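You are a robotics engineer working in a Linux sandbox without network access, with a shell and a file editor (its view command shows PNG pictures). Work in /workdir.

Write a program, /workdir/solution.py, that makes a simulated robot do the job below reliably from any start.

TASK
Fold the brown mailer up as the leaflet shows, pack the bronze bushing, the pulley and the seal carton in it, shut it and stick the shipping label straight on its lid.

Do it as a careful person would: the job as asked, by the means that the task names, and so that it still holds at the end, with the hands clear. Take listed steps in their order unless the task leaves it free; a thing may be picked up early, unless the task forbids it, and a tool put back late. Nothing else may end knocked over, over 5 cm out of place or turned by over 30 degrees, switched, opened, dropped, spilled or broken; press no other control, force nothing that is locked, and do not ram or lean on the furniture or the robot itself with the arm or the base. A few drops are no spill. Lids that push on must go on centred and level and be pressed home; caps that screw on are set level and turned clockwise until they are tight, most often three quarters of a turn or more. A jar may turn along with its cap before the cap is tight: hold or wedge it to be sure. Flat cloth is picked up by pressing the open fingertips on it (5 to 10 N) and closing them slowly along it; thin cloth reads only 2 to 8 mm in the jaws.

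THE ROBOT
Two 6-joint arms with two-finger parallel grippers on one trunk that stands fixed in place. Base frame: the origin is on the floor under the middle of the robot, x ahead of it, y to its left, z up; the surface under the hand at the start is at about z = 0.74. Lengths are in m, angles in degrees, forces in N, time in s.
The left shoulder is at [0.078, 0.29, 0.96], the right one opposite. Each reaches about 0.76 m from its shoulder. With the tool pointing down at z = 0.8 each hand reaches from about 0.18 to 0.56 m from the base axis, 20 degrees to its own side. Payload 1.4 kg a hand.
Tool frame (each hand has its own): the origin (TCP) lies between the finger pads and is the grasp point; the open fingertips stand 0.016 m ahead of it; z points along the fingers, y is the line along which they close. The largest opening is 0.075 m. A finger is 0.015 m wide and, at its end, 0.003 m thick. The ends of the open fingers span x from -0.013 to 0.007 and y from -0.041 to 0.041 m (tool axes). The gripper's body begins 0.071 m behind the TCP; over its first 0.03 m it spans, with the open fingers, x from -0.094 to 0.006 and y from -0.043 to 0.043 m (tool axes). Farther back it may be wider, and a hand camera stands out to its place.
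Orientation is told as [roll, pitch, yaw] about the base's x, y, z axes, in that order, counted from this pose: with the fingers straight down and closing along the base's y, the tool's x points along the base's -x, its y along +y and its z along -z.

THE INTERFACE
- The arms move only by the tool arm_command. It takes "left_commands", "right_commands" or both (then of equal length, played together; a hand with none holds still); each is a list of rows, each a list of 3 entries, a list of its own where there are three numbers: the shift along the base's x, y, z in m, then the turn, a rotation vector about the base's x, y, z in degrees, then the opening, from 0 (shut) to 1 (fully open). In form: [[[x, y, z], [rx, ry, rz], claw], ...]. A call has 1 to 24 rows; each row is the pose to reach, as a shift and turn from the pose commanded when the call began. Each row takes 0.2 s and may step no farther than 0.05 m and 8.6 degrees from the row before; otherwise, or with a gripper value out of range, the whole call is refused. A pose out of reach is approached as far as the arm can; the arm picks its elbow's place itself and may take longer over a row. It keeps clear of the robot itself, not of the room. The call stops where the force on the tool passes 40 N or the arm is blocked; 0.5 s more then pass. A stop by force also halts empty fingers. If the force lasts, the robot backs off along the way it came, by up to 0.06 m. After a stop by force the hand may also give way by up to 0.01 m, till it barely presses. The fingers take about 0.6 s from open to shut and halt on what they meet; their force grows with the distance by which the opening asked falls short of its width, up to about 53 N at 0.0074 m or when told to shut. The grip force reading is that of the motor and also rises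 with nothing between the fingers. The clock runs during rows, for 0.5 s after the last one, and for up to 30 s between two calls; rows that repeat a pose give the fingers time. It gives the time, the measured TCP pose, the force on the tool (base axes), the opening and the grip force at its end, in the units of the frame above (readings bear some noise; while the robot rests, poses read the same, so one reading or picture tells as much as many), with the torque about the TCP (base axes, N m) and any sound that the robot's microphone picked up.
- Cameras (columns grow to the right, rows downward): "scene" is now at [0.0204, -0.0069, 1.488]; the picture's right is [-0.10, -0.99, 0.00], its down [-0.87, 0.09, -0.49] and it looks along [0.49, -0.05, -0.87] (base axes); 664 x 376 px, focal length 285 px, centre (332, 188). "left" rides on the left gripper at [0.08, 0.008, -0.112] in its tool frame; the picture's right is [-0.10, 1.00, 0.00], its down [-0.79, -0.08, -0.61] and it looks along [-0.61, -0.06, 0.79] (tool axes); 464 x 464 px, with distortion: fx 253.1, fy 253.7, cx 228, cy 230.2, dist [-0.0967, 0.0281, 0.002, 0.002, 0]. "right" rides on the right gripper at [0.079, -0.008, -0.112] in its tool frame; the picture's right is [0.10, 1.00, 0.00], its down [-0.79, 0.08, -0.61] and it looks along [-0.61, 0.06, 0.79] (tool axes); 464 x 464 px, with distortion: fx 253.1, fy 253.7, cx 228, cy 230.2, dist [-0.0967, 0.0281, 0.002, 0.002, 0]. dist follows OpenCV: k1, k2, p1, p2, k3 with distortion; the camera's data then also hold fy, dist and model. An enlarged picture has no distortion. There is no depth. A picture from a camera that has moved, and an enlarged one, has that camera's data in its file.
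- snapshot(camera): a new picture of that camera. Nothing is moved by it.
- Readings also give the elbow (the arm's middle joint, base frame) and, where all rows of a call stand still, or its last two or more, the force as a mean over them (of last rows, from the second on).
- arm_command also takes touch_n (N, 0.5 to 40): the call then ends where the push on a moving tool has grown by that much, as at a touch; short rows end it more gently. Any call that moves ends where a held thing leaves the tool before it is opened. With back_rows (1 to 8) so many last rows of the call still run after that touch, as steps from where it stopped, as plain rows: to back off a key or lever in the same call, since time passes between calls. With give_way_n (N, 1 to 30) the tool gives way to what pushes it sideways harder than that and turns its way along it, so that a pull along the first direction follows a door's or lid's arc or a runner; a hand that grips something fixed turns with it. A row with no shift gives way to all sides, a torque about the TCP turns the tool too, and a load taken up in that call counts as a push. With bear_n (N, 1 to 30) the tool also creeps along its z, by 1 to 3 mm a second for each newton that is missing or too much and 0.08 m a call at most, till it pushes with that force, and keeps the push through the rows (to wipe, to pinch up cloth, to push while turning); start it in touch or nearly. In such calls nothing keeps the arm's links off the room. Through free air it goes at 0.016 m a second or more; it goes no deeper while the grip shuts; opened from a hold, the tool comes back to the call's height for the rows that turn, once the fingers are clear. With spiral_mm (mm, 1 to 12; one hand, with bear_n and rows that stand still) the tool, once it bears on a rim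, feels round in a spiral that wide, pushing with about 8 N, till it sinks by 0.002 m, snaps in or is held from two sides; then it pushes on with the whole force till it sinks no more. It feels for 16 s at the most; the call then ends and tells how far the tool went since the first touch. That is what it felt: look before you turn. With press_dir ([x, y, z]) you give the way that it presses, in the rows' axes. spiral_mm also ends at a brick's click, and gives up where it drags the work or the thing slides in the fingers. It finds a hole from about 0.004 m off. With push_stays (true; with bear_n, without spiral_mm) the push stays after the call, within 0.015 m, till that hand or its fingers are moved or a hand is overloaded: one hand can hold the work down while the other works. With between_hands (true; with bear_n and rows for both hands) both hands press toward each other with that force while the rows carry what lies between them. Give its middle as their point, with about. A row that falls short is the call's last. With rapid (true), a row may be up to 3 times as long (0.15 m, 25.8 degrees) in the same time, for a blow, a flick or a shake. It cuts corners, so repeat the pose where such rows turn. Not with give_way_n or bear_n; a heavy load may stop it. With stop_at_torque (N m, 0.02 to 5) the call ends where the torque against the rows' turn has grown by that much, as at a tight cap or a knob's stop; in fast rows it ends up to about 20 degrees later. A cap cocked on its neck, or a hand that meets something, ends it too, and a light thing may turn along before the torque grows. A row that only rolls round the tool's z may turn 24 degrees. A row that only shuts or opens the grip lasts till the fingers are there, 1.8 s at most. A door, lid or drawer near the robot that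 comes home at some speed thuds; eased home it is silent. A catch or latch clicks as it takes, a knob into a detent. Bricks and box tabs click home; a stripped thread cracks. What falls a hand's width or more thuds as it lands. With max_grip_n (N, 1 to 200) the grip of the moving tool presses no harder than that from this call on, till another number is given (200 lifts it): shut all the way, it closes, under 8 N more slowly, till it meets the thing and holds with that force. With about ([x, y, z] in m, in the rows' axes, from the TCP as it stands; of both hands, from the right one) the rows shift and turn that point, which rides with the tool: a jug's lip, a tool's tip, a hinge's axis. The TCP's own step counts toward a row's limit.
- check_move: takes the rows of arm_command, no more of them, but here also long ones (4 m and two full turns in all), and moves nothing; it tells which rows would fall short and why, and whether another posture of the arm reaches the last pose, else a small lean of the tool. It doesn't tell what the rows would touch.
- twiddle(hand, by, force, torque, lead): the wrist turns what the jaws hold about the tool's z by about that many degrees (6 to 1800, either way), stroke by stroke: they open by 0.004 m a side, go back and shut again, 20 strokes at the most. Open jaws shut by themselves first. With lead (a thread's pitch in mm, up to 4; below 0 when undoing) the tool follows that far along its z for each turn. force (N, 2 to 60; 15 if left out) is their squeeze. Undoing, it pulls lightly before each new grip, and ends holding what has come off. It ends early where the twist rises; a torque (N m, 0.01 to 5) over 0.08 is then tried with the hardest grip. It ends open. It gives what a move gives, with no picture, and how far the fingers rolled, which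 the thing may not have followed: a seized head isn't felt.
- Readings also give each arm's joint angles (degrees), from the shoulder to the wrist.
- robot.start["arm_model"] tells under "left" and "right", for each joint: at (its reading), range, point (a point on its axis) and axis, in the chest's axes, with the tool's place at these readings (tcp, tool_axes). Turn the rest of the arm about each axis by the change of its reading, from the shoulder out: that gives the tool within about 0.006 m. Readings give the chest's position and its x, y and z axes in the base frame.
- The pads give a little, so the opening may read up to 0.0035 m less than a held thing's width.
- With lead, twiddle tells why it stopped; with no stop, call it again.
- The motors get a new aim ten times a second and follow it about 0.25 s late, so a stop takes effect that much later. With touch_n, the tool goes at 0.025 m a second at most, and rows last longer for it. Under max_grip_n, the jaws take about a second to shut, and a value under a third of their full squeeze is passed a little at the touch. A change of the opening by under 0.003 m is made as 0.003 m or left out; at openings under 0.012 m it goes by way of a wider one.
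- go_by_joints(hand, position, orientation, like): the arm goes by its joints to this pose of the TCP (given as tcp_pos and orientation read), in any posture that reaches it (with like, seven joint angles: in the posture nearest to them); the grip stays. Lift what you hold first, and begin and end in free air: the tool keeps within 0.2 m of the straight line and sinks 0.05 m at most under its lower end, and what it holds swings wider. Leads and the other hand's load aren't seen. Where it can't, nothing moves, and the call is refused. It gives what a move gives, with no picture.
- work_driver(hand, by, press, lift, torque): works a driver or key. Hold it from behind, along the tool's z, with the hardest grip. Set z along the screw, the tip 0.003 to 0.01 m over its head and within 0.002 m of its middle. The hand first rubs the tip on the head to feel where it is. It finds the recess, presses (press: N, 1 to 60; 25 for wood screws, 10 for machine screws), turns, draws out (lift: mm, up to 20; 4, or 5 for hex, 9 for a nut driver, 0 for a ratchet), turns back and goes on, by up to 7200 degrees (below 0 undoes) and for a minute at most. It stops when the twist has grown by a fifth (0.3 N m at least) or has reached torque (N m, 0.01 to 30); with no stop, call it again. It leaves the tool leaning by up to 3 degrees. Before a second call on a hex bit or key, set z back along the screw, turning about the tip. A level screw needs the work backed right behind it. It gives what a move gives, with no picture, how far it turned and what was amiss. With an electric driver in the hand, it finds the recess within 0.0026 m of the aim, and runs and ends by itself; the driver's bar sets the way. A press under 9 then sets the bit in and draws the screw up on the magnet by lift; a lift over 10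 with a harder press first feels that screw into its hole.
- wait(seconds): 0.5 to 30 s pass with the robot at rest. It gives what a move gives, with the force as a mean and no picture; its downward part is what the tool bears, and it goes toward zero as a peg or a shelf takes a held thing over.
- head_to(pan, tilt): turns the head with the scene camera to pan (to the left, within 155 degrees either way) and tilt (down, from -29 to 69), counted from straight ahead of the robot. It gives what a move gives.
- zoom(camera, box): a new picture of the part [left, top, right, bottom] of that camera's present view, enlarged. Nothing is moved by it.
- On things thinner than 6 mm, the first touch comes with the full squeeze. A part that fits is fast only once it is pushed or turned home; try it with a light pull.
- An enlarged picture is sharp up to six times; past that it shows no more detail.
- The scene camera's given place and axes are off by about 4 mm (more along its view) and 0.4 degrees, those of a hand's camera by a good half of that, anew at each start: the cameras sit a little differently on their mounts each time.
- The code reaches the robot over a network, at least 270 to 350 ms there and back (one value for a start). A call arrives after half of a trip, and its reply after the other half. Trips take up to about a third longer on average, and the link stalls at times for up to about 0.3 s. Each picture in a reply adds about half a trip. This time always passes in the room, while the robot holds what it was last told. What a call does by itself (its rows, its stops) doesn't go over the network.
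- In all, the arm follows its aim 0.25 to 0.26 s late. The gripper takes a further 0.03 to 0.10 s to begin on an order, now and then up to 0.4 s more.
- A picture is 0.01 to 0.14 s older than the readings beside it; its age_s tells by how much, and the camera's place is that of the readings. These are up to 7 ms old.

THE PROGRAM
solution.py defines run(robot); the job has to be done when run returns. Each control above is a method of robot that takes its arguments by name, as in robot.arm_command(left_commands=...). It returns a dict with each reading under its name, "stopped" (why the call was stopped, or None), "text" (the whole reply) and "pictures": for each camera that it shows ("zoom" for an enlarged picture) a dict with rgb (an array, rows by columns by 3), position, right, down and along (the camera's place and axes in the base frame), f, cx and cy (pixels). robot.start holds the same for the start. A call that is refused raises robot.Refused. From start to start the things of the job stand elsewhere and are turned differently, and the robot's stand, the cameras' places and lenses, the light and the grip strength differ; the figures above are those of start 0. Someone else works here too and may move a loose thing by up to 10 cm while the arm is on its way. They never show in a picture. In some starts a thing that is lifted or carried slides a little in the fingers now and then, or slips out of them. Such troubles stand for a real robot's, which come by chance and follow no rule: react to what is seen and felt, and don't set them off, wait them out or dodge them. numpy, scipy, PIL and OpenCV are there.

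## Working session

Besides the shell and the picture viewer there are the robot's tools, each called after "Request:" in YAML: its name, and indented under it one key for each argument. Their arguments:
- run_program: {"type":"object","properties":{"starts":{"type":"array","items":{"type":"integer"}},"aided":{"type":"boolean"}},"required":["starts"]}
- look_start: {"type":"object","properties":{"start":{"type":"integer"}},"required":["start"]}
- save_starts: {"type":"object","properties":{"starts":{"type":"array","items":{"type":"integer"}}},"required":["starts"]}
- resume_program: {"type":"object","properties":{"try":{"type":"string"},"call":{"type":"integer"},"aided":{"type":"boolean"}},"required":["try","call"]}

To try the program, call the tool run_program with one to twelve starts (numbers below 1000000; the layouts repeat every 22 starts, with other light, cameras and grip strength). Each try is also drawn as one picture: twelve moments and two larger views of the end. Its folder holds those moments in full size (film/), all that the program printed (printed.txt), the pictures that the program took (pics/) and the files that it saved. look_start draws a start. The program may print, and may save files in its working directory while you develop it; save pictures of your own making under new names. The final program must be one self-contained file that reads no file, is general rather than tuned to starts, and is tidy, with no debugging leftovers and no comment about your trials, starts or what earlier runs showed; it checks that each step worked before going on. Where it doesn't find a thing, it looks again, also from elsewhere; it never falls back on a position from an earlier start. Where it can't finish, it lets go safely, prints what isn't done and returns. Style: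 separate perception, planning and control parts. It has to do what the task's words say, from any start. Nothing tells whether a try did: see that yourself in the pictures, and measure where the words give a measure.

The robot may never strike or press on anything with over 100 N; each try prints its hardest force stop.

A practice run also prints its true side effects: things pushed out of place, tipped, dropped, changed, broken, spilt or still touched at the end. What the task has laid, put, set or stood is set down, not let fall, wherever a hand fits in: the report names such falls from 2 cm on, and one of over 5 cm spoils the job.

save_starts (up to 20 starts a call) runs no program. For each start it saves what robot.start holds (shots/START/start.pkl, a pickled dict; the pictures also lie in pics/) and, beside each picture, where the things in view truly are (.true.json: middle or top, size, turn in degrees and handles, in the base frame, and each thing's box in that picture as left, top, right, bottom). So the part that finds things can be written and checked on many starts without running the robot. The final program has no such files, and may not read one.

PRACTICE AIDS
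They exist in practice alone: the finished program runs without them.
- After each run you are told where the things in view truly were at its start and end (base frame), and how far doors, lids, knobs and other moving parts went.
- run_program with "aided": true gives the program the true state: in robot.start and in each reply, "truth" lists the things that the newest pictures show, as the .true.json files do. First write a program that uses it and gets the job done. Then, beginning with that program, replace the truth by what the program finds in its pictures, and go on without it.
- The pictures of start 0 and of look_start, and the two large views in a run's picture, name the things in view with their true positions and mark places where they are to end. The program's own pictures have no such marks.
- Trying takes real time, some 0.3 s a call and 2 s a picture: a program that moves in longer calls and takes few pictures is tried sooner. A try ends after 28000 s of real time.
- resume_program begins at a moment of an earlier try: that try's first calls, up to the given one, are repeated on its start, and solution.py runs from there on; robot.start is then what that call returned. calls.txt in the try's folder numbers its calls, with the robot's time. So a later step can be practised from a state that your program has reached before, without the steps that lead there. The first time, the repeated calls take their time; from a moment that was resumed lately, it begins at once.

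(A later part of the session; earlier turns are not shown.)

```bash
cd /workdir && cat src/20_arm.py src/30_belief.py
```

```text
# ======================================================================================
# The arms: kinematics, errors of the readings, room taken up
# ======================================================================================

FINGERTIP = np.array([0.0, 0.0, 0.016])
JAW_SPAN = 0.075
HAND_CAMERA = np.array([0.08, 0.0, -0.112])
DOWN = np.diag([-1.0, 1.0, -1.0])
SERVO_STIFFNESS = np.array([80.0, 80.0, 80.0, 10.0, 10.0, 10.0])  # N m per radian
JOINT_FRICTION = np.array([0.12, 0.15, 0.2, 0.5, 0.45, 0.55]) * DEG  # lag of a moving joint
LOAD_FRICTION = np.array([0, 0.105, 0.1, 0.5, 0.9, 0]) * DEG  # more lag for each N m that it bears
WRIST_DELAY = np.array([0, 0, 0, 0.6, 0.6, 0.6])  # rows by which a joint trails the shoulder

UPPER_ARM, FOREARM, FOREARM_BEND, WRIST_LINK = 0.264, np.hypot(0.245, 0.06), np.arctan2(0.06, 0.245), 0.074
WRIST_CENTRE = np.array([-0.044, 0.0, -0.1824])  # from the fingertips, along the tool's axes


def fill_finger():
    """Balls (x, y, z, radius in mm, from the fingertip) that fill one finger."""
    balls = []
    for depth, radius in ((1.5, 1.5), (5, 2.2), (10, 3), (17, 4), (26, 5.3), (37, 7.3), (51, 9.8), (68, 12.5)):
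        back = np.interp(depth, [0, 9, 16, 36, 54, 64, 68], [-4, -10, -19, -37, -55, -75, -95])
        balls += [(x, radius, -depth, radius) for x in np.linspace(7 - radius, back + radius, 4 if depth < 60 else 5)]
    return np.array(balls)


FINGER_BALLS = MM * fill_finger()
BODY_BALLS = MM * np.array(
    [(x, y, -94, 14) for x in range(-83, 0, 19) for y in (-33, -11, 11, 33)]
    + [(-44, 0, z, 31) for z in (-116, -141, -166, -191)]
    + [(x, 0, -136, 10) for x in (0, 20, 40, 58)]
    + [(80, 0, -134, 20)]
)


FINGER_RODS = MM * np.array([[(6, 1, 0), (6, 20, -68)], [(0, 1, 0), (-70, 20, -68)], [(0, 0, -68), (-44, 0, -190)]])


def hand_rods(width):
    """Lines inside the fingers and the hand: their starts and their ends."""
    finger = FINGER_RODS[:2] + [0, width / 2, 0]
    return np.swapaxes(np.vstack([finger, finger * [1, -1, 1], FINGER_RODS[2:]]), 0, 1)


def hand_balls(width):
    finger = FINGER_BALLS + [0, width / 2, 0, 0]
    return np.vstack([finger, finger * [1, -1, 1, 1], BODY_BALLS])


def carried(balls, tips, axes):
    """Balls of the tool's frame at one pose or at many."""
    centres = balls[:, :3] @ np.swapaxes(axes, -1, -2) + tips[..., None, :]
    return np.concatenate([centres, np.broadcast_to(balls[:, 3:], centres.shape[:-1] + (1,))], -1)


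class Chain:
    """The six joints of one arm."""

    def __init__(self, hand):
        self.side = 1 if hand == "left" else -1
        y, mirror = 0.3 * self.side, -self.side
        self.base = np.array([0.06, y, TABLE_Z])
        self.zero = np.radians([0, 0, 90, 90, 90, 0])
        self.limits = np.radians([[-148, 173], [-88, 118], [20, 175], [-88, 88], [2, 178], [-118, 118]])
        self.points = np.array(
            [[0.06, y, 0.919], [0.08, y, 0.96], [0.08, y, 1.224], [0.325, y, 1.284], [0.3645, y, 1.21], [0.325, y, 1.1747]]
        )
        self.axes = np.array([[0, 0, mirror], [0, 1, 0], [0, 1, 0], [0, 1, 0], [-mirror, 0, 0], [0, 0, -mirror]], float)
        self.tcp = np.array([0.281, y, 1.0436])

    def forward(self, joints):
        """TCP, tool axes, and a point and the direction of each joint's axis."""
        rotation, shift, points, axes = np.eye(3), np.zeros(3), [], []
        for point, axis, angle in zip(self.points, self.axes, joints - self.zero):
            points.append(rotation @ point + shift)
            axes.append(rotation @ axis)
            step = exp_rot(axis * angle)
            rotation, shift = rotation @ step, rotation @ (point - step @ point) + shift
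        return rotation @ self.tcp + shift, rotation @ DOWN, np.array(points), np.array(axes)

    def tip(self, joints):
        tcp, rotation = self.forward(joints)[:2]
        return tcp + rotation @ FINGERTIP, rotation

    def tips(self, joints):
        """The fingertips' poses for many postures at once."""
        angles = (joints - self.zero) * [-self.side, 1, 1, 1, self.side, self.side]
        wrist = Rotation.from_euler("ZYX", np.c_[angles[:, 0], angles[:, 1:4].sum(1), angles[:, 4]])
        axes = (wrist * Rotation.from_rotvec(angles[:, 5:] * UP)).as_matrix() @ DOWN
        return self.link_balls(joints)[:, 1, :3] - axes @ WRIST_CENTRE, axes

    def solve(self, tips, axes):
        """Joint angles that put the fingertips' middle at one pose or at many; NaN where it is too far."""
        wrist = tips + axes @ WRIST_CENTRE - self.base
        heading = np.arctan2(wrist[..., 1], wrist[..., 0])
        rotation = axes @ DOWN
        c, s = np.cos(heading)[..., None], np.sin(heading)[..., None]
        ahead, left = c * rotation[..., 0, :] + s * rotation[..., 1, :], c * rotation[..., 1, :] - s * rotation[..., 0, :]
        pitch = np.arctan2(ahead[..., 2], rotation[..., 2, 2])
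        out = np.hypot(wrist[..., 0], wrist[..., 1]) - 0.02 + WRIST_LINK * np.sin(pitch)
        up = wrist[..., 2] + TABLE_Z - 0.96 + WRIST_LINK * np.cos(pitch)
        cosine = (out ** 2 + up ** 2 - UPPER_ARM ** 2 - FOREARM ** 2) / (2 * UPPER_ARM * FOREARM)
        bend = np.arccos(np.where(np.abs(cosine) < 1, cosine, np.nan))
        shoulder = np.arctan2(out, up) - np.arctan2(FOREARM * np.sin(bend), UPPER_ARM + FOREARM * np.cos(bend))
        elbow = bend + FOREARM_BEND
        return np.stack([
            -self.side * heading, shoulder, elbow, pitch - shoulder - elbow + np.pi,
            np.pi / 2 - self.side * np.arcsin(np.clip(left[..., 2], -1, 1)), self.side * np.arctan2(left[..., 0], left[..., 1]),
        ], -1)

    def margin(self, joints):
        """Degrees left to the nearest joint limit."""
        return np.nan_to_num(np.minimum(joints - self.limits[:, 0], self.limits[:, 1] - joints).min(-1) / DEG, nan=-90)

    def weight_torques(self, joints):
        tcp, rotation, points, axes = self.forward(joints)
        centres = [points[1:3].mean(0), points[2:4].mean(0), points[4], points[5], tcp - rotation @ [0.04, 0, 0.09]]
        masses = np.array([1.3, 1.0, 0.45, 0.35, 0.7])
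        torques = np.zeros(6)
        for j in range(1, 6):
            lever = masses[j - 1:] @ (np.array(centres[j - 1:]) - points[j])
            torques[j] = 9.81 * (axes[j][1] * lever[0] - axes[j][0] * lever[1])
        return torques

    def tip_slopes(self, joints):
        """The fingertips' shift for each joint's turn, one row a joint."""
        tcp, rotation, points, axes = self.forward(joints)
        return np.cross(axes, tcp + rotation @ FINGERTIP - points)

    def push_torques(self, joints, force):
        return self.tip_slopes(joints) @ force

    def friction(self, joints):
        return JOINT_FRICTION + LOAD_FRICTION * np.abs(self.weight_torques(joints))

    def link_balls(self, joints):
        """Balls (x, y, z, radius) that fill the links, for one posture or for many."""
        heading = -self.side * joints[..., :1]

        def along(angle):
            return np.concatenate([np.sin(angle) * np.cos(heading), np.sin(angle) * np.sin(heading), np.cos(angle)], -1)

        pitch = joints[..., 1:4].sum(-1, keepdims=True) - np.pi
        shoulder = self.base + 0.22 * UP + 0.02 * along(0 * pitch + np.pi / 2)
        elbow = shoulder + UPPER_ARM * along(joints[..., 1:2])
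        wrist = elbow + FOREARM * along(joints[..., 1:2] + joints[..., 2:3] - FOREARM_BEND)
        centre = wrist - WRIST_LINK * along(pitch)
        motor = centre + 0.04 * along(pitch + np.pi / 2)
        links = ((motor, centre, 0.04, 2), (wrist, motor, 0.042, 3), (elbow, wrist, 0.045, 7), (shoulder, elbow, 0.045, 5))
        return np.concatenate([
            np.concatenate([np.linspace(a, b, count, axis=-2), np.full(a.shape[:-1] + (count, 1), radius)], -1)
            for a, b, radius, count in links
        ], -2)

    def balls(self, joints, width):
        """Balls that fill the whole arm: the fingers first, then the hand and the links."""
        return np.vstack([carried(hand_balls(width), *self.tip(joints)), self.link_balls(joints)])


CHAINS = {hand: Chain(hand) for hand in HANDS}


def gaps(balls, others):
    """How far each ball is from the nearest of some others."""
    flat = balls.reshape(-1, 4)
    return ((cdist(flat[:, :3], others[:, :3]) - others[:, 3]).min(1) - flat[:, 3]).reshape(balls.shape[:-1])


def gap_between(balls, others):
    return gaps(balls, others).min()

# ======================================================================================
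# Perception: one estimate of the mailer, the cameras and the arms' reading errors
# ======================================================================================


class Camera:
    def __init__(self, picture, position, axes):
        self.picture, self.position, self.axes = picture, position, axes
        self.height, self.width = picture["rgb"].shape[:2]

    def project(self, points):
        local = (points - self.position) @ self.axes
        depth = np.maximum(local[..., 2], 1e-3)
        x, y = local[..., 0] / depth, local[..., 1] / depth
        if "dist" in self.picture:
            k1, k2, p1, p2, _ = self.picture["dist"]
            r2 = np.minimum(x * x + y * y, 2.5)
            gain = 1 + k1 * r2 + k2 * r2 * r2
            x, y = (x * gain + 2 * p1 * x * y + p2 * (r2 + 2 * x * x),
                    y * gain + p1 * (r2 + 2 * y * y) + 2 * p2 * x * y)
        f = self.picture["f"]
        return np.stack([self.picture["cx"] + f * x, self.picture["cy"] + self.picture.get("fy", f) * y], -1)

    def back_project(self, pixel, height):
        """The place at a height that a pixel shows."""
        f = self.picture["f"]
        matrix = np.array([[f, 0, self.picture["cx"]], [0, self.picture.get("fy", f), self.picture["cy"]], [0, 0, 1]], float)
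        level = cv2.undistortPoints(np.array([[pixel]], float), matrix, np.array(self.picture.get("dist", [0] * 5), float))
        ray = self.axes @ np.r_[level[0, 0], 1]
        return self.position + ray * (height - self.position[2]) / min(ray[2], -1e-3)

    def scale_at(self, place):
        """Pixels per metre."""
        return self.picture["f"] / max((place - self.position) @ self.axes[:, 2], 1e-3)

    def shows(self, pixels, border=3):
        return ((pixels >= border) & (pixels <= [self.width - 1 - border, self.height - 1 - border])).all(-1)

    def moved(self, twist, centre):
        rotation = exp_rot(twist[:3])
        return Camera(self.picture, rotation @ (self.position - centre) + centre + twist[3:], rotation @ self.axes)


class View:
    """A picture with the arms' readings at that moment."""

    def __init__(self, name, picture, joints, widths):
        self.name, self.picture, self.joints, self.widths = name, picture, joints, widths
        self.position = np.array(picture["position"], float)
        axes = np.column_stack([picture["right"], picture["down"], picture["along"]])
        self.axes = Rotation.from_matrix(axes).as_matrix()
        logs = np.log(cv2.GaussianBlur(picture["rgb"].astype(np.float32), (0, 0), 0.6) + 4)
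        self.light = logs[..., 1]
        self.warmth = cv2.GaussianBlur(logs[..., 0] - logs[..., 2], (0, 0), 1.0)
        self.yellow = cv2.GaussianBlur(2 * logs[..., 1] - logs[..., 0] - logs[..., 2], (0, 0), 1.0)


class Colours(NamedTuple):
    """How lit card looks to one camera, and how yellow the table is."""
    light: float
    warmth: float
    yellow: float
    table_yellow: float


def read(image, pixels):
    return map_coordinates(image, [pixels[..., 1], pixels[..., 0]], order=1, mode="nearest")


PLACEMENT, ANGLES, SCENE_MOUNT = slice(0, 6), slice(6, 22), slice(22, 28)
OFFSETS = {"left": slice(28, 34), "right": slice(46, 52)}
FLEX = {"left": slice(34, 40), "right": slice(52, 58)}
HAND_MOUNT = {"left": slice(40, 46), "right": slice(58, 64)}
BASE_SHIFT = {"left": slice(64, 67), "right": slice(67, 70)}
STATE_SIZE = 70


class Belief:
    """Mean and covariance of the mailer's place and folds, the camera mounts and the joints' errors."""

    def __init__(self):
        self.mean, spread = np.zeros(STATE_SIZE), np.zeros(STATE_SIZE)
        self.mean[2] = TABLE_Z
        spread[PLACEMENT] = [0.01, 0.01, 0.1 * MM, 0.03 * DEG, 0.03 * DEG, 3 * DEG]
        spread[ANGLES] = 0.05 * DEG
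        spread[SCENE_MOUNT] = [0.4 * DEG] * 3 + [5 * MM] * 3
        for hand in HANDS:
            spread[OFFSETS[hand]] = 2.5 * DEG
            self.mean[FLEX[hand]] = np.array([0.08, 0.08, 0.08, 0.3, 0.3, 0.3]) * DEG
            spread[FLEX[hand]] = np.array([0.01, 0.08, 0.1, 0.25, 0.2, 0.01]) * DEG
            spread[HAND_MOUNT[hand]] = [0.25 * DEG] * 3 + [2.5 * MM] * 3
            spread[BASE_SHIFT[hand]] = 6 * MM
        self.cov = np.diag(spread ** 2)
        self.colours = {}  # by camera
        self.springy = set()  # creases that have been bent and that nothing holds
        self.seen = self.mean[:ANGLES.stop].copy()  # the mailer at the last look
        self.table = None
        self.things = {}  # sightings of what stands on the table or in the mailer, by name

    def mailer(self, state=None):
        state = self.mean if state is None else state
        return Mailer(state[PLACEMENT], state[ANGLES])

    def loosen(self, index, spread, value=None):
        """Forget what was known of one number."""
        self.cov[index, :] = self.cov[:, index] = 0
        self.cov[index, index] = spread ** 2
        if value is not None:
            self.mean[index] = value

    def expect_place(self, shift, degrees, centre=None, yaw=None):
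        for axis in (0, 1):
            self.loosen(axis, shift, None if centre is None else centre[axis])
        self.loosen(5, degrees * DEG, None if yaw is None else yaw * DEG)

    def expect_fold(self, crease, spread, angle=None):
        self.loosen(ANGLES.start + CREASES.index(crease), spread * DEG, None if angle is None else angle * DEG)

    def expect(self, folds):
        """Creases are about to be worked; the next look has to tell whether they rest at these angles."""
        self.springy |= set(folds)
        for crease, angle in folds.items():
            self.expect_fold(crease, 10, angle)

    def hold_fast(self, folds):
        """Creases are locked at these angles."""
        self.springy -= set(folds)
        for crease, angle in folds.items():
            self.expect_fold(crease, 0.05, angle)
            self.seen[ANGLES.start + CREASES.index(crease)] = angle * DEG

    def trust(self, state, shift, degrees, folds):
        """Take the mailer to be near a state: within a shift, a turn, and at most so many degrees at springy creases."""
        self.expect_place(shift, degrees, state[:2], state[5] / DEG)
        for crease, angle, spread in zip(CREASES, state[ANGLES] / DEG, self.spread()[ANGLES] / DEG):
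            self.expect_fold(crease, folds if spread > 4.5 else 2 if crease in self.springy else 0.05, angle)

    def spread(self):
        return np.sqrt(np.diag(self.cov))

    def fix_calibration(self):
        """From now on pictures tell of the mailer alone."""
        for index in range(ANGLES.stop, STATE_SIZE):
            self.loosen(index, 1e-5)

    def joint_errors(self, hand, joints, state=None):
        """True joint angles less those read, for an arm that bears only its own weight."""
        state = self.mean if state is None else state
        return state[OFFSETS[hand]] + state[FLEX[hand]] * CHAINS[hand].weight_torques(joints)

    def camera(self, view, state=None, play=np.zeros(6)):
        """The true camera of a view, and how its turn and shift depend on the state and the joints' play."""
        state = self.mean if state is None else state
        slopes = np.zeros((6, STATE_SIZE))
        if view.name == "scene":
            slopes[:, SCENE_MOUNT] = np.eye(6)
            camera = Camera(view.picture, view.position, view.axes)
            return camera.moved(state[SCENE_MOUNT] + 0.1 * play, view.position), slopes, 0.1 * np.eye(6)
        chain, joints = CHAINS[view.name], view.joints[view.name]
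        read_tcp, read_axes = chain.forward(joints)[:2]
        tcp, axes, points, joint_axes = chain.forward(joints + self.joint_errors(view.name, joints, state) + play)
        mount = state[HAND_MOUNT[view.name]]
        position = tcp + axes @ (read_axes.T @ (view.position - read_tcp) + mount[3:])
        by_joint = np.vstack([joint_axes.T, np.cross(joint_axes, position - points).T])
        slopes[:, OFFSETS[view.name]] = by_joint
        slopes[:, FLEX[view.name]] = by_joint * chain.weight_torques(joints)
        slopes[:, HAND_MOUNT[view.name]] = np.kron(np.eye(2), axes)
        slopes[3:, BASE_SHIFT[view.name]] = np.eye(3)
        position = position + state[BASE_SHIFT[view.name]]
        return Camera(view.picture, position, axes @ exp_rot(mount[:3]) @ read_axes.T @ view.axes), slopes, by_joint

    def robot_balls(self, view, state=None):
        state = self.mean if state is None else state
        return np.vstack([
            CHAINS[hand].balls(joints + self.joint_errors(hand, joints, state), view.widths[hand])
            + np.r_[state[BASE_SHIFT[hand]], 0]
            for hand, joints in view.joints.items()
        ])
```

```bash
cd /workdir && cat src/50_rig.py src/55_eyes.py
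```

```text
# ======================================================================================
# Control: moving the fingertips to true poses with soft arms
# ======================================================================================

NO_PUSH = np.zeros(3)
ROWS_PER_CALL = 24


class Stopped(Failure):
    """The robot ended a move early."""


def row_of(stop):
    """The number of the row in which a call was stopped."""
    found = re.search(r"row (\d+)", stop)
    return int(found[1]) if found else 1


class Aim(NamedTuple):
    """A waypoint of the fingertips' middle. What is None stays as it was; a push must be repeated."""
    tip: np.ndarray = None
    axes: np.ndarray = None
    width: float = None
    push: np.ndarray = NO_PUSH


def raised(aim, height):
    return aim._replace(tip=aim.tip + height * UP)


def drawn_back(aim, distance):
    return aim._replace(tip=aim.tip - distance * aim.axes[:, 2])


class Row(NamedTuple):
    """One step of an arm: the joint readings wanted and the command that brings them about."""
    wanted: np.ndarray
    command: np.ndarray
    width: float
    push: np.ndarray
    sliding: np.ndarray  # which way each joint last slid, -1 to 1


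class Arm:
    def __init__(self, hand, belief, reply):
        self.hand, self.chain, self.belief = hand, CHAINS[hand], belief
        self.read(reply)
        self.row = Row(self.joints, self.joints, min(self.width, JAW_SPAN), NO_PUSH, np.zeros(6))
        self.adrift = False  # whether a stop has left the robot's command to this arm uncertain

    def read(self, reply):
        self.joints = np.delete(reply[self.hand + "_joint angles"], 2) * DEG
        self.width = reply[self.hand + "_gripper_width"]
        self.force = np.array(reply[self.hand + "_contact_force"])

    def stay_here(self):
        self.row = Row(self.joints, self.joints, self.row.width, NO_PUSH, np.zeros(6))
        self.adrift = True

    def errors(self, joints, push):
        """True joint angles less those read, while the fingertips push with a force."""
        bending = self.belief.mean[FLEX[self.hand]] * self.chain.push_torques(joints, push)
        return self.belief.joint_errors(self.hand, joints) - bending

    def pose_at(self, joints, push=NO_PUSH):
        tip, axes = self.chain.tip(joints + self.errors(joints, push))
        return tip + self.belief.mean[BASE_SHIFT[self.hand]], axes

    def pose(self):
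        """Where the fingertips are."""
        return self.pose_at(self.joints, self.row.push)

    def aim(self):
        """Where the fingertips were last sent."""
        return Aim(*self.pose_at(self.row.wanted, self.row.push), self.row.width, self.row.push)

    def postures(self, tips, axes):
        """About the joint readings for many poses at once."""
        return self.chain.solve(tips - self.belief.mean[BASE_SHIFT[self.hand]], axes) - self.belief.mean[OFFSETS[self.hand]]

    def poses(self, joints):
        """About the fingertips' poses for many joint readings at once."""
        tips, axes = self.chain.tips(joints + self.belief.mean[OFFSETS[self.hand]])
        return tips + self.belief.mean[BASE_SHIFT[self.hand]], axes

    def joints_for(self, tip, axes, push=NO_PUSH):
        """The joint readings at which the fingertips truly have a pose, or None."""
        true = self.chain.solve(tip - self.belief.mean[BASE_SHIFT[self.hand]], axes)
        if np.isnan(true).any():
            return None
        joints = true - self.errors(true - self.errors(true, push), push)
        return joints if self.chain.margin(joints) > 0 else None

    def balls(self, joints=None, width=None):
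        """The room that the arm takes up, now or at other readings."""
        joints, width = self.joints if joints is None else joints, self.width if width is None else width
        return self.chain.balls(joints + self.errors(joints, NO_PUSH), width) + np.r_[self.belief.mean[BASE_SHIFT[self.hand]], 0]

    def row_after(self, last, wanted, width, push):
        sliding = np.clip(last.sliding + (wanted - last.wanted) / (0.25 * DEG), -1, 1)
        command = wanted + sliding * self.chain.friction(wanted) + self.chain.push_torques(wanted, push) / SERVO_STIFFNESS
        return Row(wanted, command, width, push, sliding)

    def line(self, last, start, end, count):
        """Rows along a straight line between two aims."""
        rows, swing = [], log_rot(end.axes @ start.axes.T)
        for share in np.arange(1, count + 1) / count:
            tip, push = start.tip + share * (end.tip - start.tip), start.push + share * (end.push - start.push)
            wanted = self.joints_for(tip, exp_rot(share * swing) @ start.axes, push)
            if wanted is None:
                raise Failure(f"the {self.hand} hand cannot reach {np.round(tip, 3)}")
            last = self.row_after(last, wanted, start.width + share * (end.width - start.width), push)
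            rows.append(last)
        return rows

    def sweep(self, last, wanted, width):
        """Rows along a straight line of the joints."""
        first, count = last, int(np.abs(wanted - last.wanted).max() / (6 * DEG)) + 1
        rows = []
        for share in np.arange(1, count + 1) / count:
            last = self.row_after(last, first.wanted + share * (wanted - first.wanted), width, NO_PUSH)
            rows.append(last)
        return rows

    def miss(self):
        """From the fingertips to their aim, along the tool's axes."""
        tip, axes = self.pose()
        return (self.aim().tip - tip) @ axes

    def correction(self):
        """A row that takes out, with the wrist, what the sticking of the joints has left across the tool."""
        row, change = self.row, np.zeros(6)
        slopes = self.chain.tip_slopes(self.joints)[3:5] @ self.pose()[1][:, :2]
        change[3:5] = np.linalg.solve(slopes @ slopes.T + 1e-4 * np.eye(2), slopes @ self.miss()[:2])
        moved = np.abs(change) > 0.15 * DEG
        onward = moved & (change * row.sliding > 0)
        command = np.where(onward, row.command + change, row.command)
        command = np.where(moved & ~onward, self.joints + change + np.sign(change) * self.chain.friction(self.joints), command)
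        return row._replace(command=command, sliding=np.where(moved, np.sign(change), row.sliding))

    def step_between(self, first, second):
        """The shift and turn (degrees) of the commanded TCP from one row to another."""
        (start, start_axes), (end, end_axes) = (self.chain.forward(row.command)[:2] for row in (first, second))
        return end - start, log_rot(end_axes @ start_axes.T) / DEG


class Rig:
    """The robot's controls, in true poses."""

    def __init__(self, robot, belief):
        self.robot = robot
        self.arms = {hand: Arm(hand, belief, robot.start) for hand in HANDS}
        self.clicks = 0

    def call(self, control, **arguments):
        try:
            reply = getattr(self.robot, control)(**arguments)
        except self.robot.Refused as refusal:
            raise Stopped(str(refusal))
        for arm in self.arms.values():
            arm.read(reply)
        self.clicks += "click" in str(reply.get("heard"))
        return reply

    def play(self, rows, hold=0, may_slip=0, **options):
        """Run rows for one or both hands, then rest for some more."""
        count = max(map(len, rows.values())) + hold
        rows = {hand: self.led(hand_rows + hand_rows[-1:] * (count - len(hand_rows))) for hand, hand_rows in rows.items()}
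        steps = self.shortened([self.arms[hand] for hand in rows], zip(*rows.values()))
        while steps:
            part, steps = steps[:ROWS_PER_CALL], steps[ROWS_PER_CALL:]
            done = [[self.arms[hand].row for hand in rows]] + part
            reply = self.send(dict(zip(rows, zip(*part))), options)
            trouble = reply["stopped"] or next((f"{key}: {reply[key]}" for key in reply if "reach" in key), None)
            if trouble:
                number = min(row_of(trouble), len(part))
                left = dict(zip(rows, map(list, zip(*done[number:] + steps))))
                left = {hand: left.get(hand, [arm.row]) for hand, arm in self.arms.items()}
                for hand, row in zip(rows, done[number - 1]):
                    self.arms[hand].row = row
                for hand in self.arms if reply["stopped"] else rows:
                    self.arms[hand].stay_here()
                if may_slip and "held thing left" in trouble:
                    return self.play(left, 1, may_slip - 1, **options)
                raise Stopped(trouble)
        return reply

    def send(self, rows, options):
        commands = {
            hand + "_commands": [
                [*(v.tolist() for v in self.arms[hand].step_between(self.arms[hand].row, row)), float(np.clip(row.width / JAW_SPAN, 0, 1))]
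                for row in hand_rows
            ]
            for hand, hand_rows in rows.items()
        }
        reply = self.call("arm_command", **commands, **options)
        for hand, hand_rows in rows.items():
            self.arms[hand].row = hand_rows[-1]
        return reply

    @staticmethod
    def led(rows):
        """The same rows with the slow wrist joints commanded a little early."""
        return [a._replace(command=a.command + WRIST_DELAY * (b.wanted - a.wanted)) for a, b in zip(rows, rows[1:] + rows[-1:])]

    @staticmethod
    def shortened(arms, steps):
        """The same steps, with those divided that are longer than the robot allows."""
        result, last = [], [arm.row for arm in arms]
        for step in steps:
            sizes = [arm.step_between(a, b) for arm, a, b in zip(arms, last, step)]
            count = 1 + int(max(max(np.linalg.norm(shift) / 0.046, np.linalg.norm(swing) / 8.0) for shift, swing in sizes))
            for share in np.arange(1, count + 1) / count:
                result.append([b._replace(command=a.command + share * (b.command - a.command)) for a, b in zip(last, step)])
            last = step
        return result

    def move_together(self, paths, step=20 * MM, spin=5.0, hold=0, **options):
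        """Lead the hands through equally many aims, in straight lines of at most step and spin a row."""
        starts = {hand: self.arms[hand].aim() for hand in paths}
        rows = {hand: [self.arms[hand].row] for hand in paths}
        for aims in zip(*paths.values()):
            ends, count = {}, 1
            for (hand, start), aim in zip(starts.items(), aims):
                end = ends[hand] = Aim(*(old if new is None else new for old, new in zip(start, aim)))
                count = max(count, np.linalg.norm(end.tip - start.tip) / step, np.linalg.norm(end.push - start.push) / 4,
                            np.linalg.norm(log_rot(end.axes @ start.axes.T)) / DEG / spin)
            for hand in paths:
                rows[hand] += self.arms[hand].line(rows[hand][-1], starts[hand], ends[hand], int(np.ceil(count - 0.01)))
            starts = ends
        return self.play({hand: rows[hand][1:] for hand in paths}, hold, **options)

    def move(self, hand, *aims, **options):
        return self.move_together({hand: aims}, **options)

    def approach(self, hand, aim):
        """Go to an aim next to something, slowly at the last, and settle there."""
        way = aim.tip - self.arms[hand].aim().tip
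        if np.linalg.norm(way) > 0.02:
            self.move(hand, aim._replace(tip=aim.tip - 0.015 * unit(way)))
        self.move(hand, aim, step=5 * MM, hold=2)
        self.settle(hand)

    def swing(self, routes, hold=0):
        """Take hands through free air by way of far-off aims, joint by joint."""
        rows = {}
        for hand, aims in routes.items():
            arm = self.arms[hand]
            rows[hand] = [arm.row]
            for aim in aims:
                wanted, last = arm.joints_for(aim.tip, aim.axes), rows[hand][-1]
                if wanted is None:
                    raise Failure(f"the {hand} hand cannot reach {np.round(aim.tip, 3)}")
                rows[hand] += [last] + arm.sweep(last, wanted, last.width if aim.width is None else aim.width)
        self.play({hand: hand_rows[2:] for hand, hand_rows in rows.items()}, hold)

    def settle(self, *hands, within=1.2 * MM, tries=3):
        """Work hands that hang free closer to their aims."""
        for _ in range(tries):
            arms = [self.arms[hand] for hand in hands]
            rows = {arm.hand: [arm.correction()] for arm in arms if np.linalg.norm(arm.miss()[:2]) > within}
            if not rows:
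                return
            self.play(rows, hold=1)

    def view(self, name, box=None):
        """A new picture of a camera, or of a part of its field."""
        if box is None:
            picture = self.robot.snapshot(camera=name)["pictures"][name]
        else:
            picture = self.robot.zoom(camera=name, box=[int(round(side)) for side in box])["pictures"]["zoom"]
        return View(name, picture, {hand: arm.joints for hand, arm in self.arms.items()},
                    {hand: arm.width for hand, arm in self.arms.items()})

    def turn_head(self, pan, tilt):
        self.call("head_to", pan=pan, tilt=tilt)

    def wait(self, seconds):
        self.call("wait", seconds=seconds)

    def resync(self, hand):
        """After a stop, make the robot's command to a free arm agree with the arm's readings again."""
        reply, arm = self.call("wait", seconds=0.5), self.arms[hand]
        arm.stay_here()
        self.call("go_by_joints", hand=hand, position=list(reply[hand + "_tcp_pos"]),
                  orientation=list(reply[hand + "_orientation"]), like=list(reply[hand + "_joint angles"]))
        arm.adrift = False


# ======================================================================================
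# Perception in action: taking the pictures that the estimate needs
# ======================================================================================

HEAD_TILT = 56.0


class Eyes:
    def __init__(self, rig, belief):
        self.rig, self.belief = rig, belief
        self.overview = None

    def survey(self, pan=0.0, tilt=HEAD_TILT):
        self.rig.turn_head(pan, tilt)
        self.overview = self.rig.view("scene")
        return self.overview

    def view_of(self, points, margin):
        """An enlarged picture of the scene that holds some points and a margin round them."""
        camera = self.belief.camera(self.overview)[0]
        pixels, border = camera.project(points), margin * camera.scale_at(points.mean(0))
        size = np.array([camera.width, camera.height])
        return self.rig.view("scene", np.r_[np.clip(pixels.min(0) - border, 0, size - 20), np.clip(pixels.max(0) + border, 20, size)])

    def fit_flat(self, view, start=None, reaches=(8, 5, 3, 2)):
        """Take a view of the flat blank into the estimate if its edges fit."""
        mean, cov, matches = fit_edges(self.belief, [view], start, reaches)
        if match_share(matches) < 0.6:
            return False
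        self.belief.mean, self.belief.cov, self.belief.seen = mean, cov, mean[:ANGLES.stop].copy()
        return True

    def find_flat_blank(self):
        for pan, tilt in ((0, HEAD_TILT), (0, HEAD_TILT + 6), (12, HEAD_TILT), (-12, HEAD_TILT)):
            centre = search_flat_blank(self.belief, self.survey(pan, tilt))[1]
            view = self.view_of(np.array([[*centre, TABLE_Z]]), 0.27)
            self.belief.expect_place(0.02, 5, *search_flat_blank(self.belief, view)[1:])
            if self.fit_flat(view):
                self.belief.colours["scene"] = colours_round_blank(self.belief, view)
                self.belief.table = Table(self.belief, self.overview)
                return
        raise Failure("the flat mailer was not found")

    def calibrate_with(self, hand):
        """Learn an arm's errors from its camera's view of the flat blank. Returns the colours seen, or None."""
        view = self.rig.view(hand)
        if self.fit_flat(view, align_hand_view(self.belief, view), (5, 3, 2)):
            return colours_round_blank(self.belief, view)
        return None

    def look(self, polish=True):
        """Bring the estimate of the mailer up to date."""
        belief = self.belief
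        for crease, spread in zip(CREASES, belief.spread()[ANGLES] / DEG):
            if crease in belief.springy:
                belief.expect_fold(crease, max(spread, 5))
        for margin in (0.03, 0.13, 0.05):
            belief.expect_place(0.01, 3)
            view = self.view_of(np.vstack([corners_of(belief.mailer(state)) for state in (belief.mean, belief.seen)]), margin)
            search = ShapeSearch(belief, view)
            state = self.best_fit(search, polish)
            misfit = search.misfit(state)
            if misfit < 400 and search.camera.shows(search.camera.project(corners_of(belief.mailer(state))), 0).all():
                break
            belief.mean[:ANGLES.stop] = state
            belief.expect({crease: None for crease in belief.springy})
        mailer = belief.mailer(state)
        if mailer.angles["lid"] > 25 and min(mailer.angles[side + " inner wall"] for side in HANDS) > 80:
            wings = {side + " lid wing": 92 for side in HANDS}
            state = np.r_[state[PLACEMENT], [*mailer.folded({**wings, **lid_seen(mailer, view, search.camera)}).angles.values()] * np.array(DEG)]
        belief.trust(state, 0.01, 3, 2)
        belief.seen = state
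        if misfit > 4000:
            raise Failure("the mailer does not look as it should")

    def best_fit(self, search, polish):
        """The state that explains a view best, out of those that its silhouette and its edges suggest."""
        view, (best, second, *_) = search.view, search.candidates(self.belief.seen)

        def chosen(fits):
            return max(fits, key=lambda fit: search.fine_score(fit[0]) + 10 * fit[1])[0]

        fits = [self.fitted(view, best, 4), self.fitted(view, np.r_[best[PLACEMENT], self.belief.mean[ANGLES]], 6, (10, 7, 5, 3, 2))]
        if polish:
            fits += [self.fitted(view, search.polished(state), 1.5) for state, _ in fits] + [self.fitted(view, second, 4)]
            fits += [self.fitted(view, search.ears_sought(chosen(fits)), 2)]
        return chosen(fits)

    def glance(self):
        """Bring the mailer's place up to date; hands may hide or bend parts of it."""
        belief = self.belief
        for margin in (0.03, 0.13):
            near = copy.deepcopy(belief)
            near.trust(belief.mean[:ANGLES.stop], 0.01, 3, 2)
            view = self.view_of(corners_of(belief.mailer()), margin)
            state = self.fitted(view, ShapeSearch(near, view).candidates(belief.seen)[0], 2)[0]
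            moved = np.linalg.norm(state[:2] - belief.mean[:2])
            belief.mean[PLACEMENT] = belief.seen[PLACEMENT] = state[PLACEMENT]
            if moved < margin:
                return

    def fitted(self, view, state, folds, reaches=(5, 3, 2)):
        """A state of the mailer, refined by its edges, and how many more samples of them fit than do not."""
        near = copy.deepcopy(self.belief)
        near.trust(state, 0.003, 1, folds)
        mean, _, matches = fit_edges(near, [view], None, reaches)
        return mean[:ANGLES.stop], sum(2 * matched - seen for matched, seen in matches.values())

    def spot(self, name, near, reach=0.05):
        """A close look at a thing that should be near a place."""
        view = self.view_of(near[None], reach + 0.06)
        sighting = find_thing(name, self.belief, view, near, reach)
        return facing_feeder(sighting, self.belief, view) if name == LABEL and near[2] > FEEDER_TOP - MM else sighting

    def find(self, name):
        """Seek a thing where it was, then all over the table, then also with the head turned."""
        belief = self.belief
        height, side = (FEEDER_TOP, -1) if name == LABEL else (TABLE_Z, 1)

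        def guesses():
            if name in belief.things:
                yield belief.things[name].place, 0.4
            for pan in (0, 25 * side):
                if pan:
                    self.survey(pan)
                for y in (0.35 * side, 0.0, -0.35 * side):
                    zone = np.array([(belief.table.front + belief.table.back) / 2, y, height])
                    yield find_thing(name, belief, self.view_of(zone[None], 0.26), zone, 0.34).place, 0.6

        pose, sightings = self.overview, []
        for near, convincing in guesses():
            sightings.append(self.spot(name, near))
            if sightings[-1].quality > convincing:
                break
        if self.overview is not pose:
            self.survey()
        sighting = max(sightings, key=lambda sighting: sighting.quality)
        if sighting.quality < 0.35:
            raise Failure(f"the {name} was not found")
        belief.things[name] = sighting
        return sighting

    def sight_from(self, hand, name, near, reach):
        """A thing as a hand's camera sees it, or None."""
        sighting = find_thing(name, self.belief, self.rig.view(hand), near, reach)
        return sighting if sighting.quality > 0.5 else None
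```

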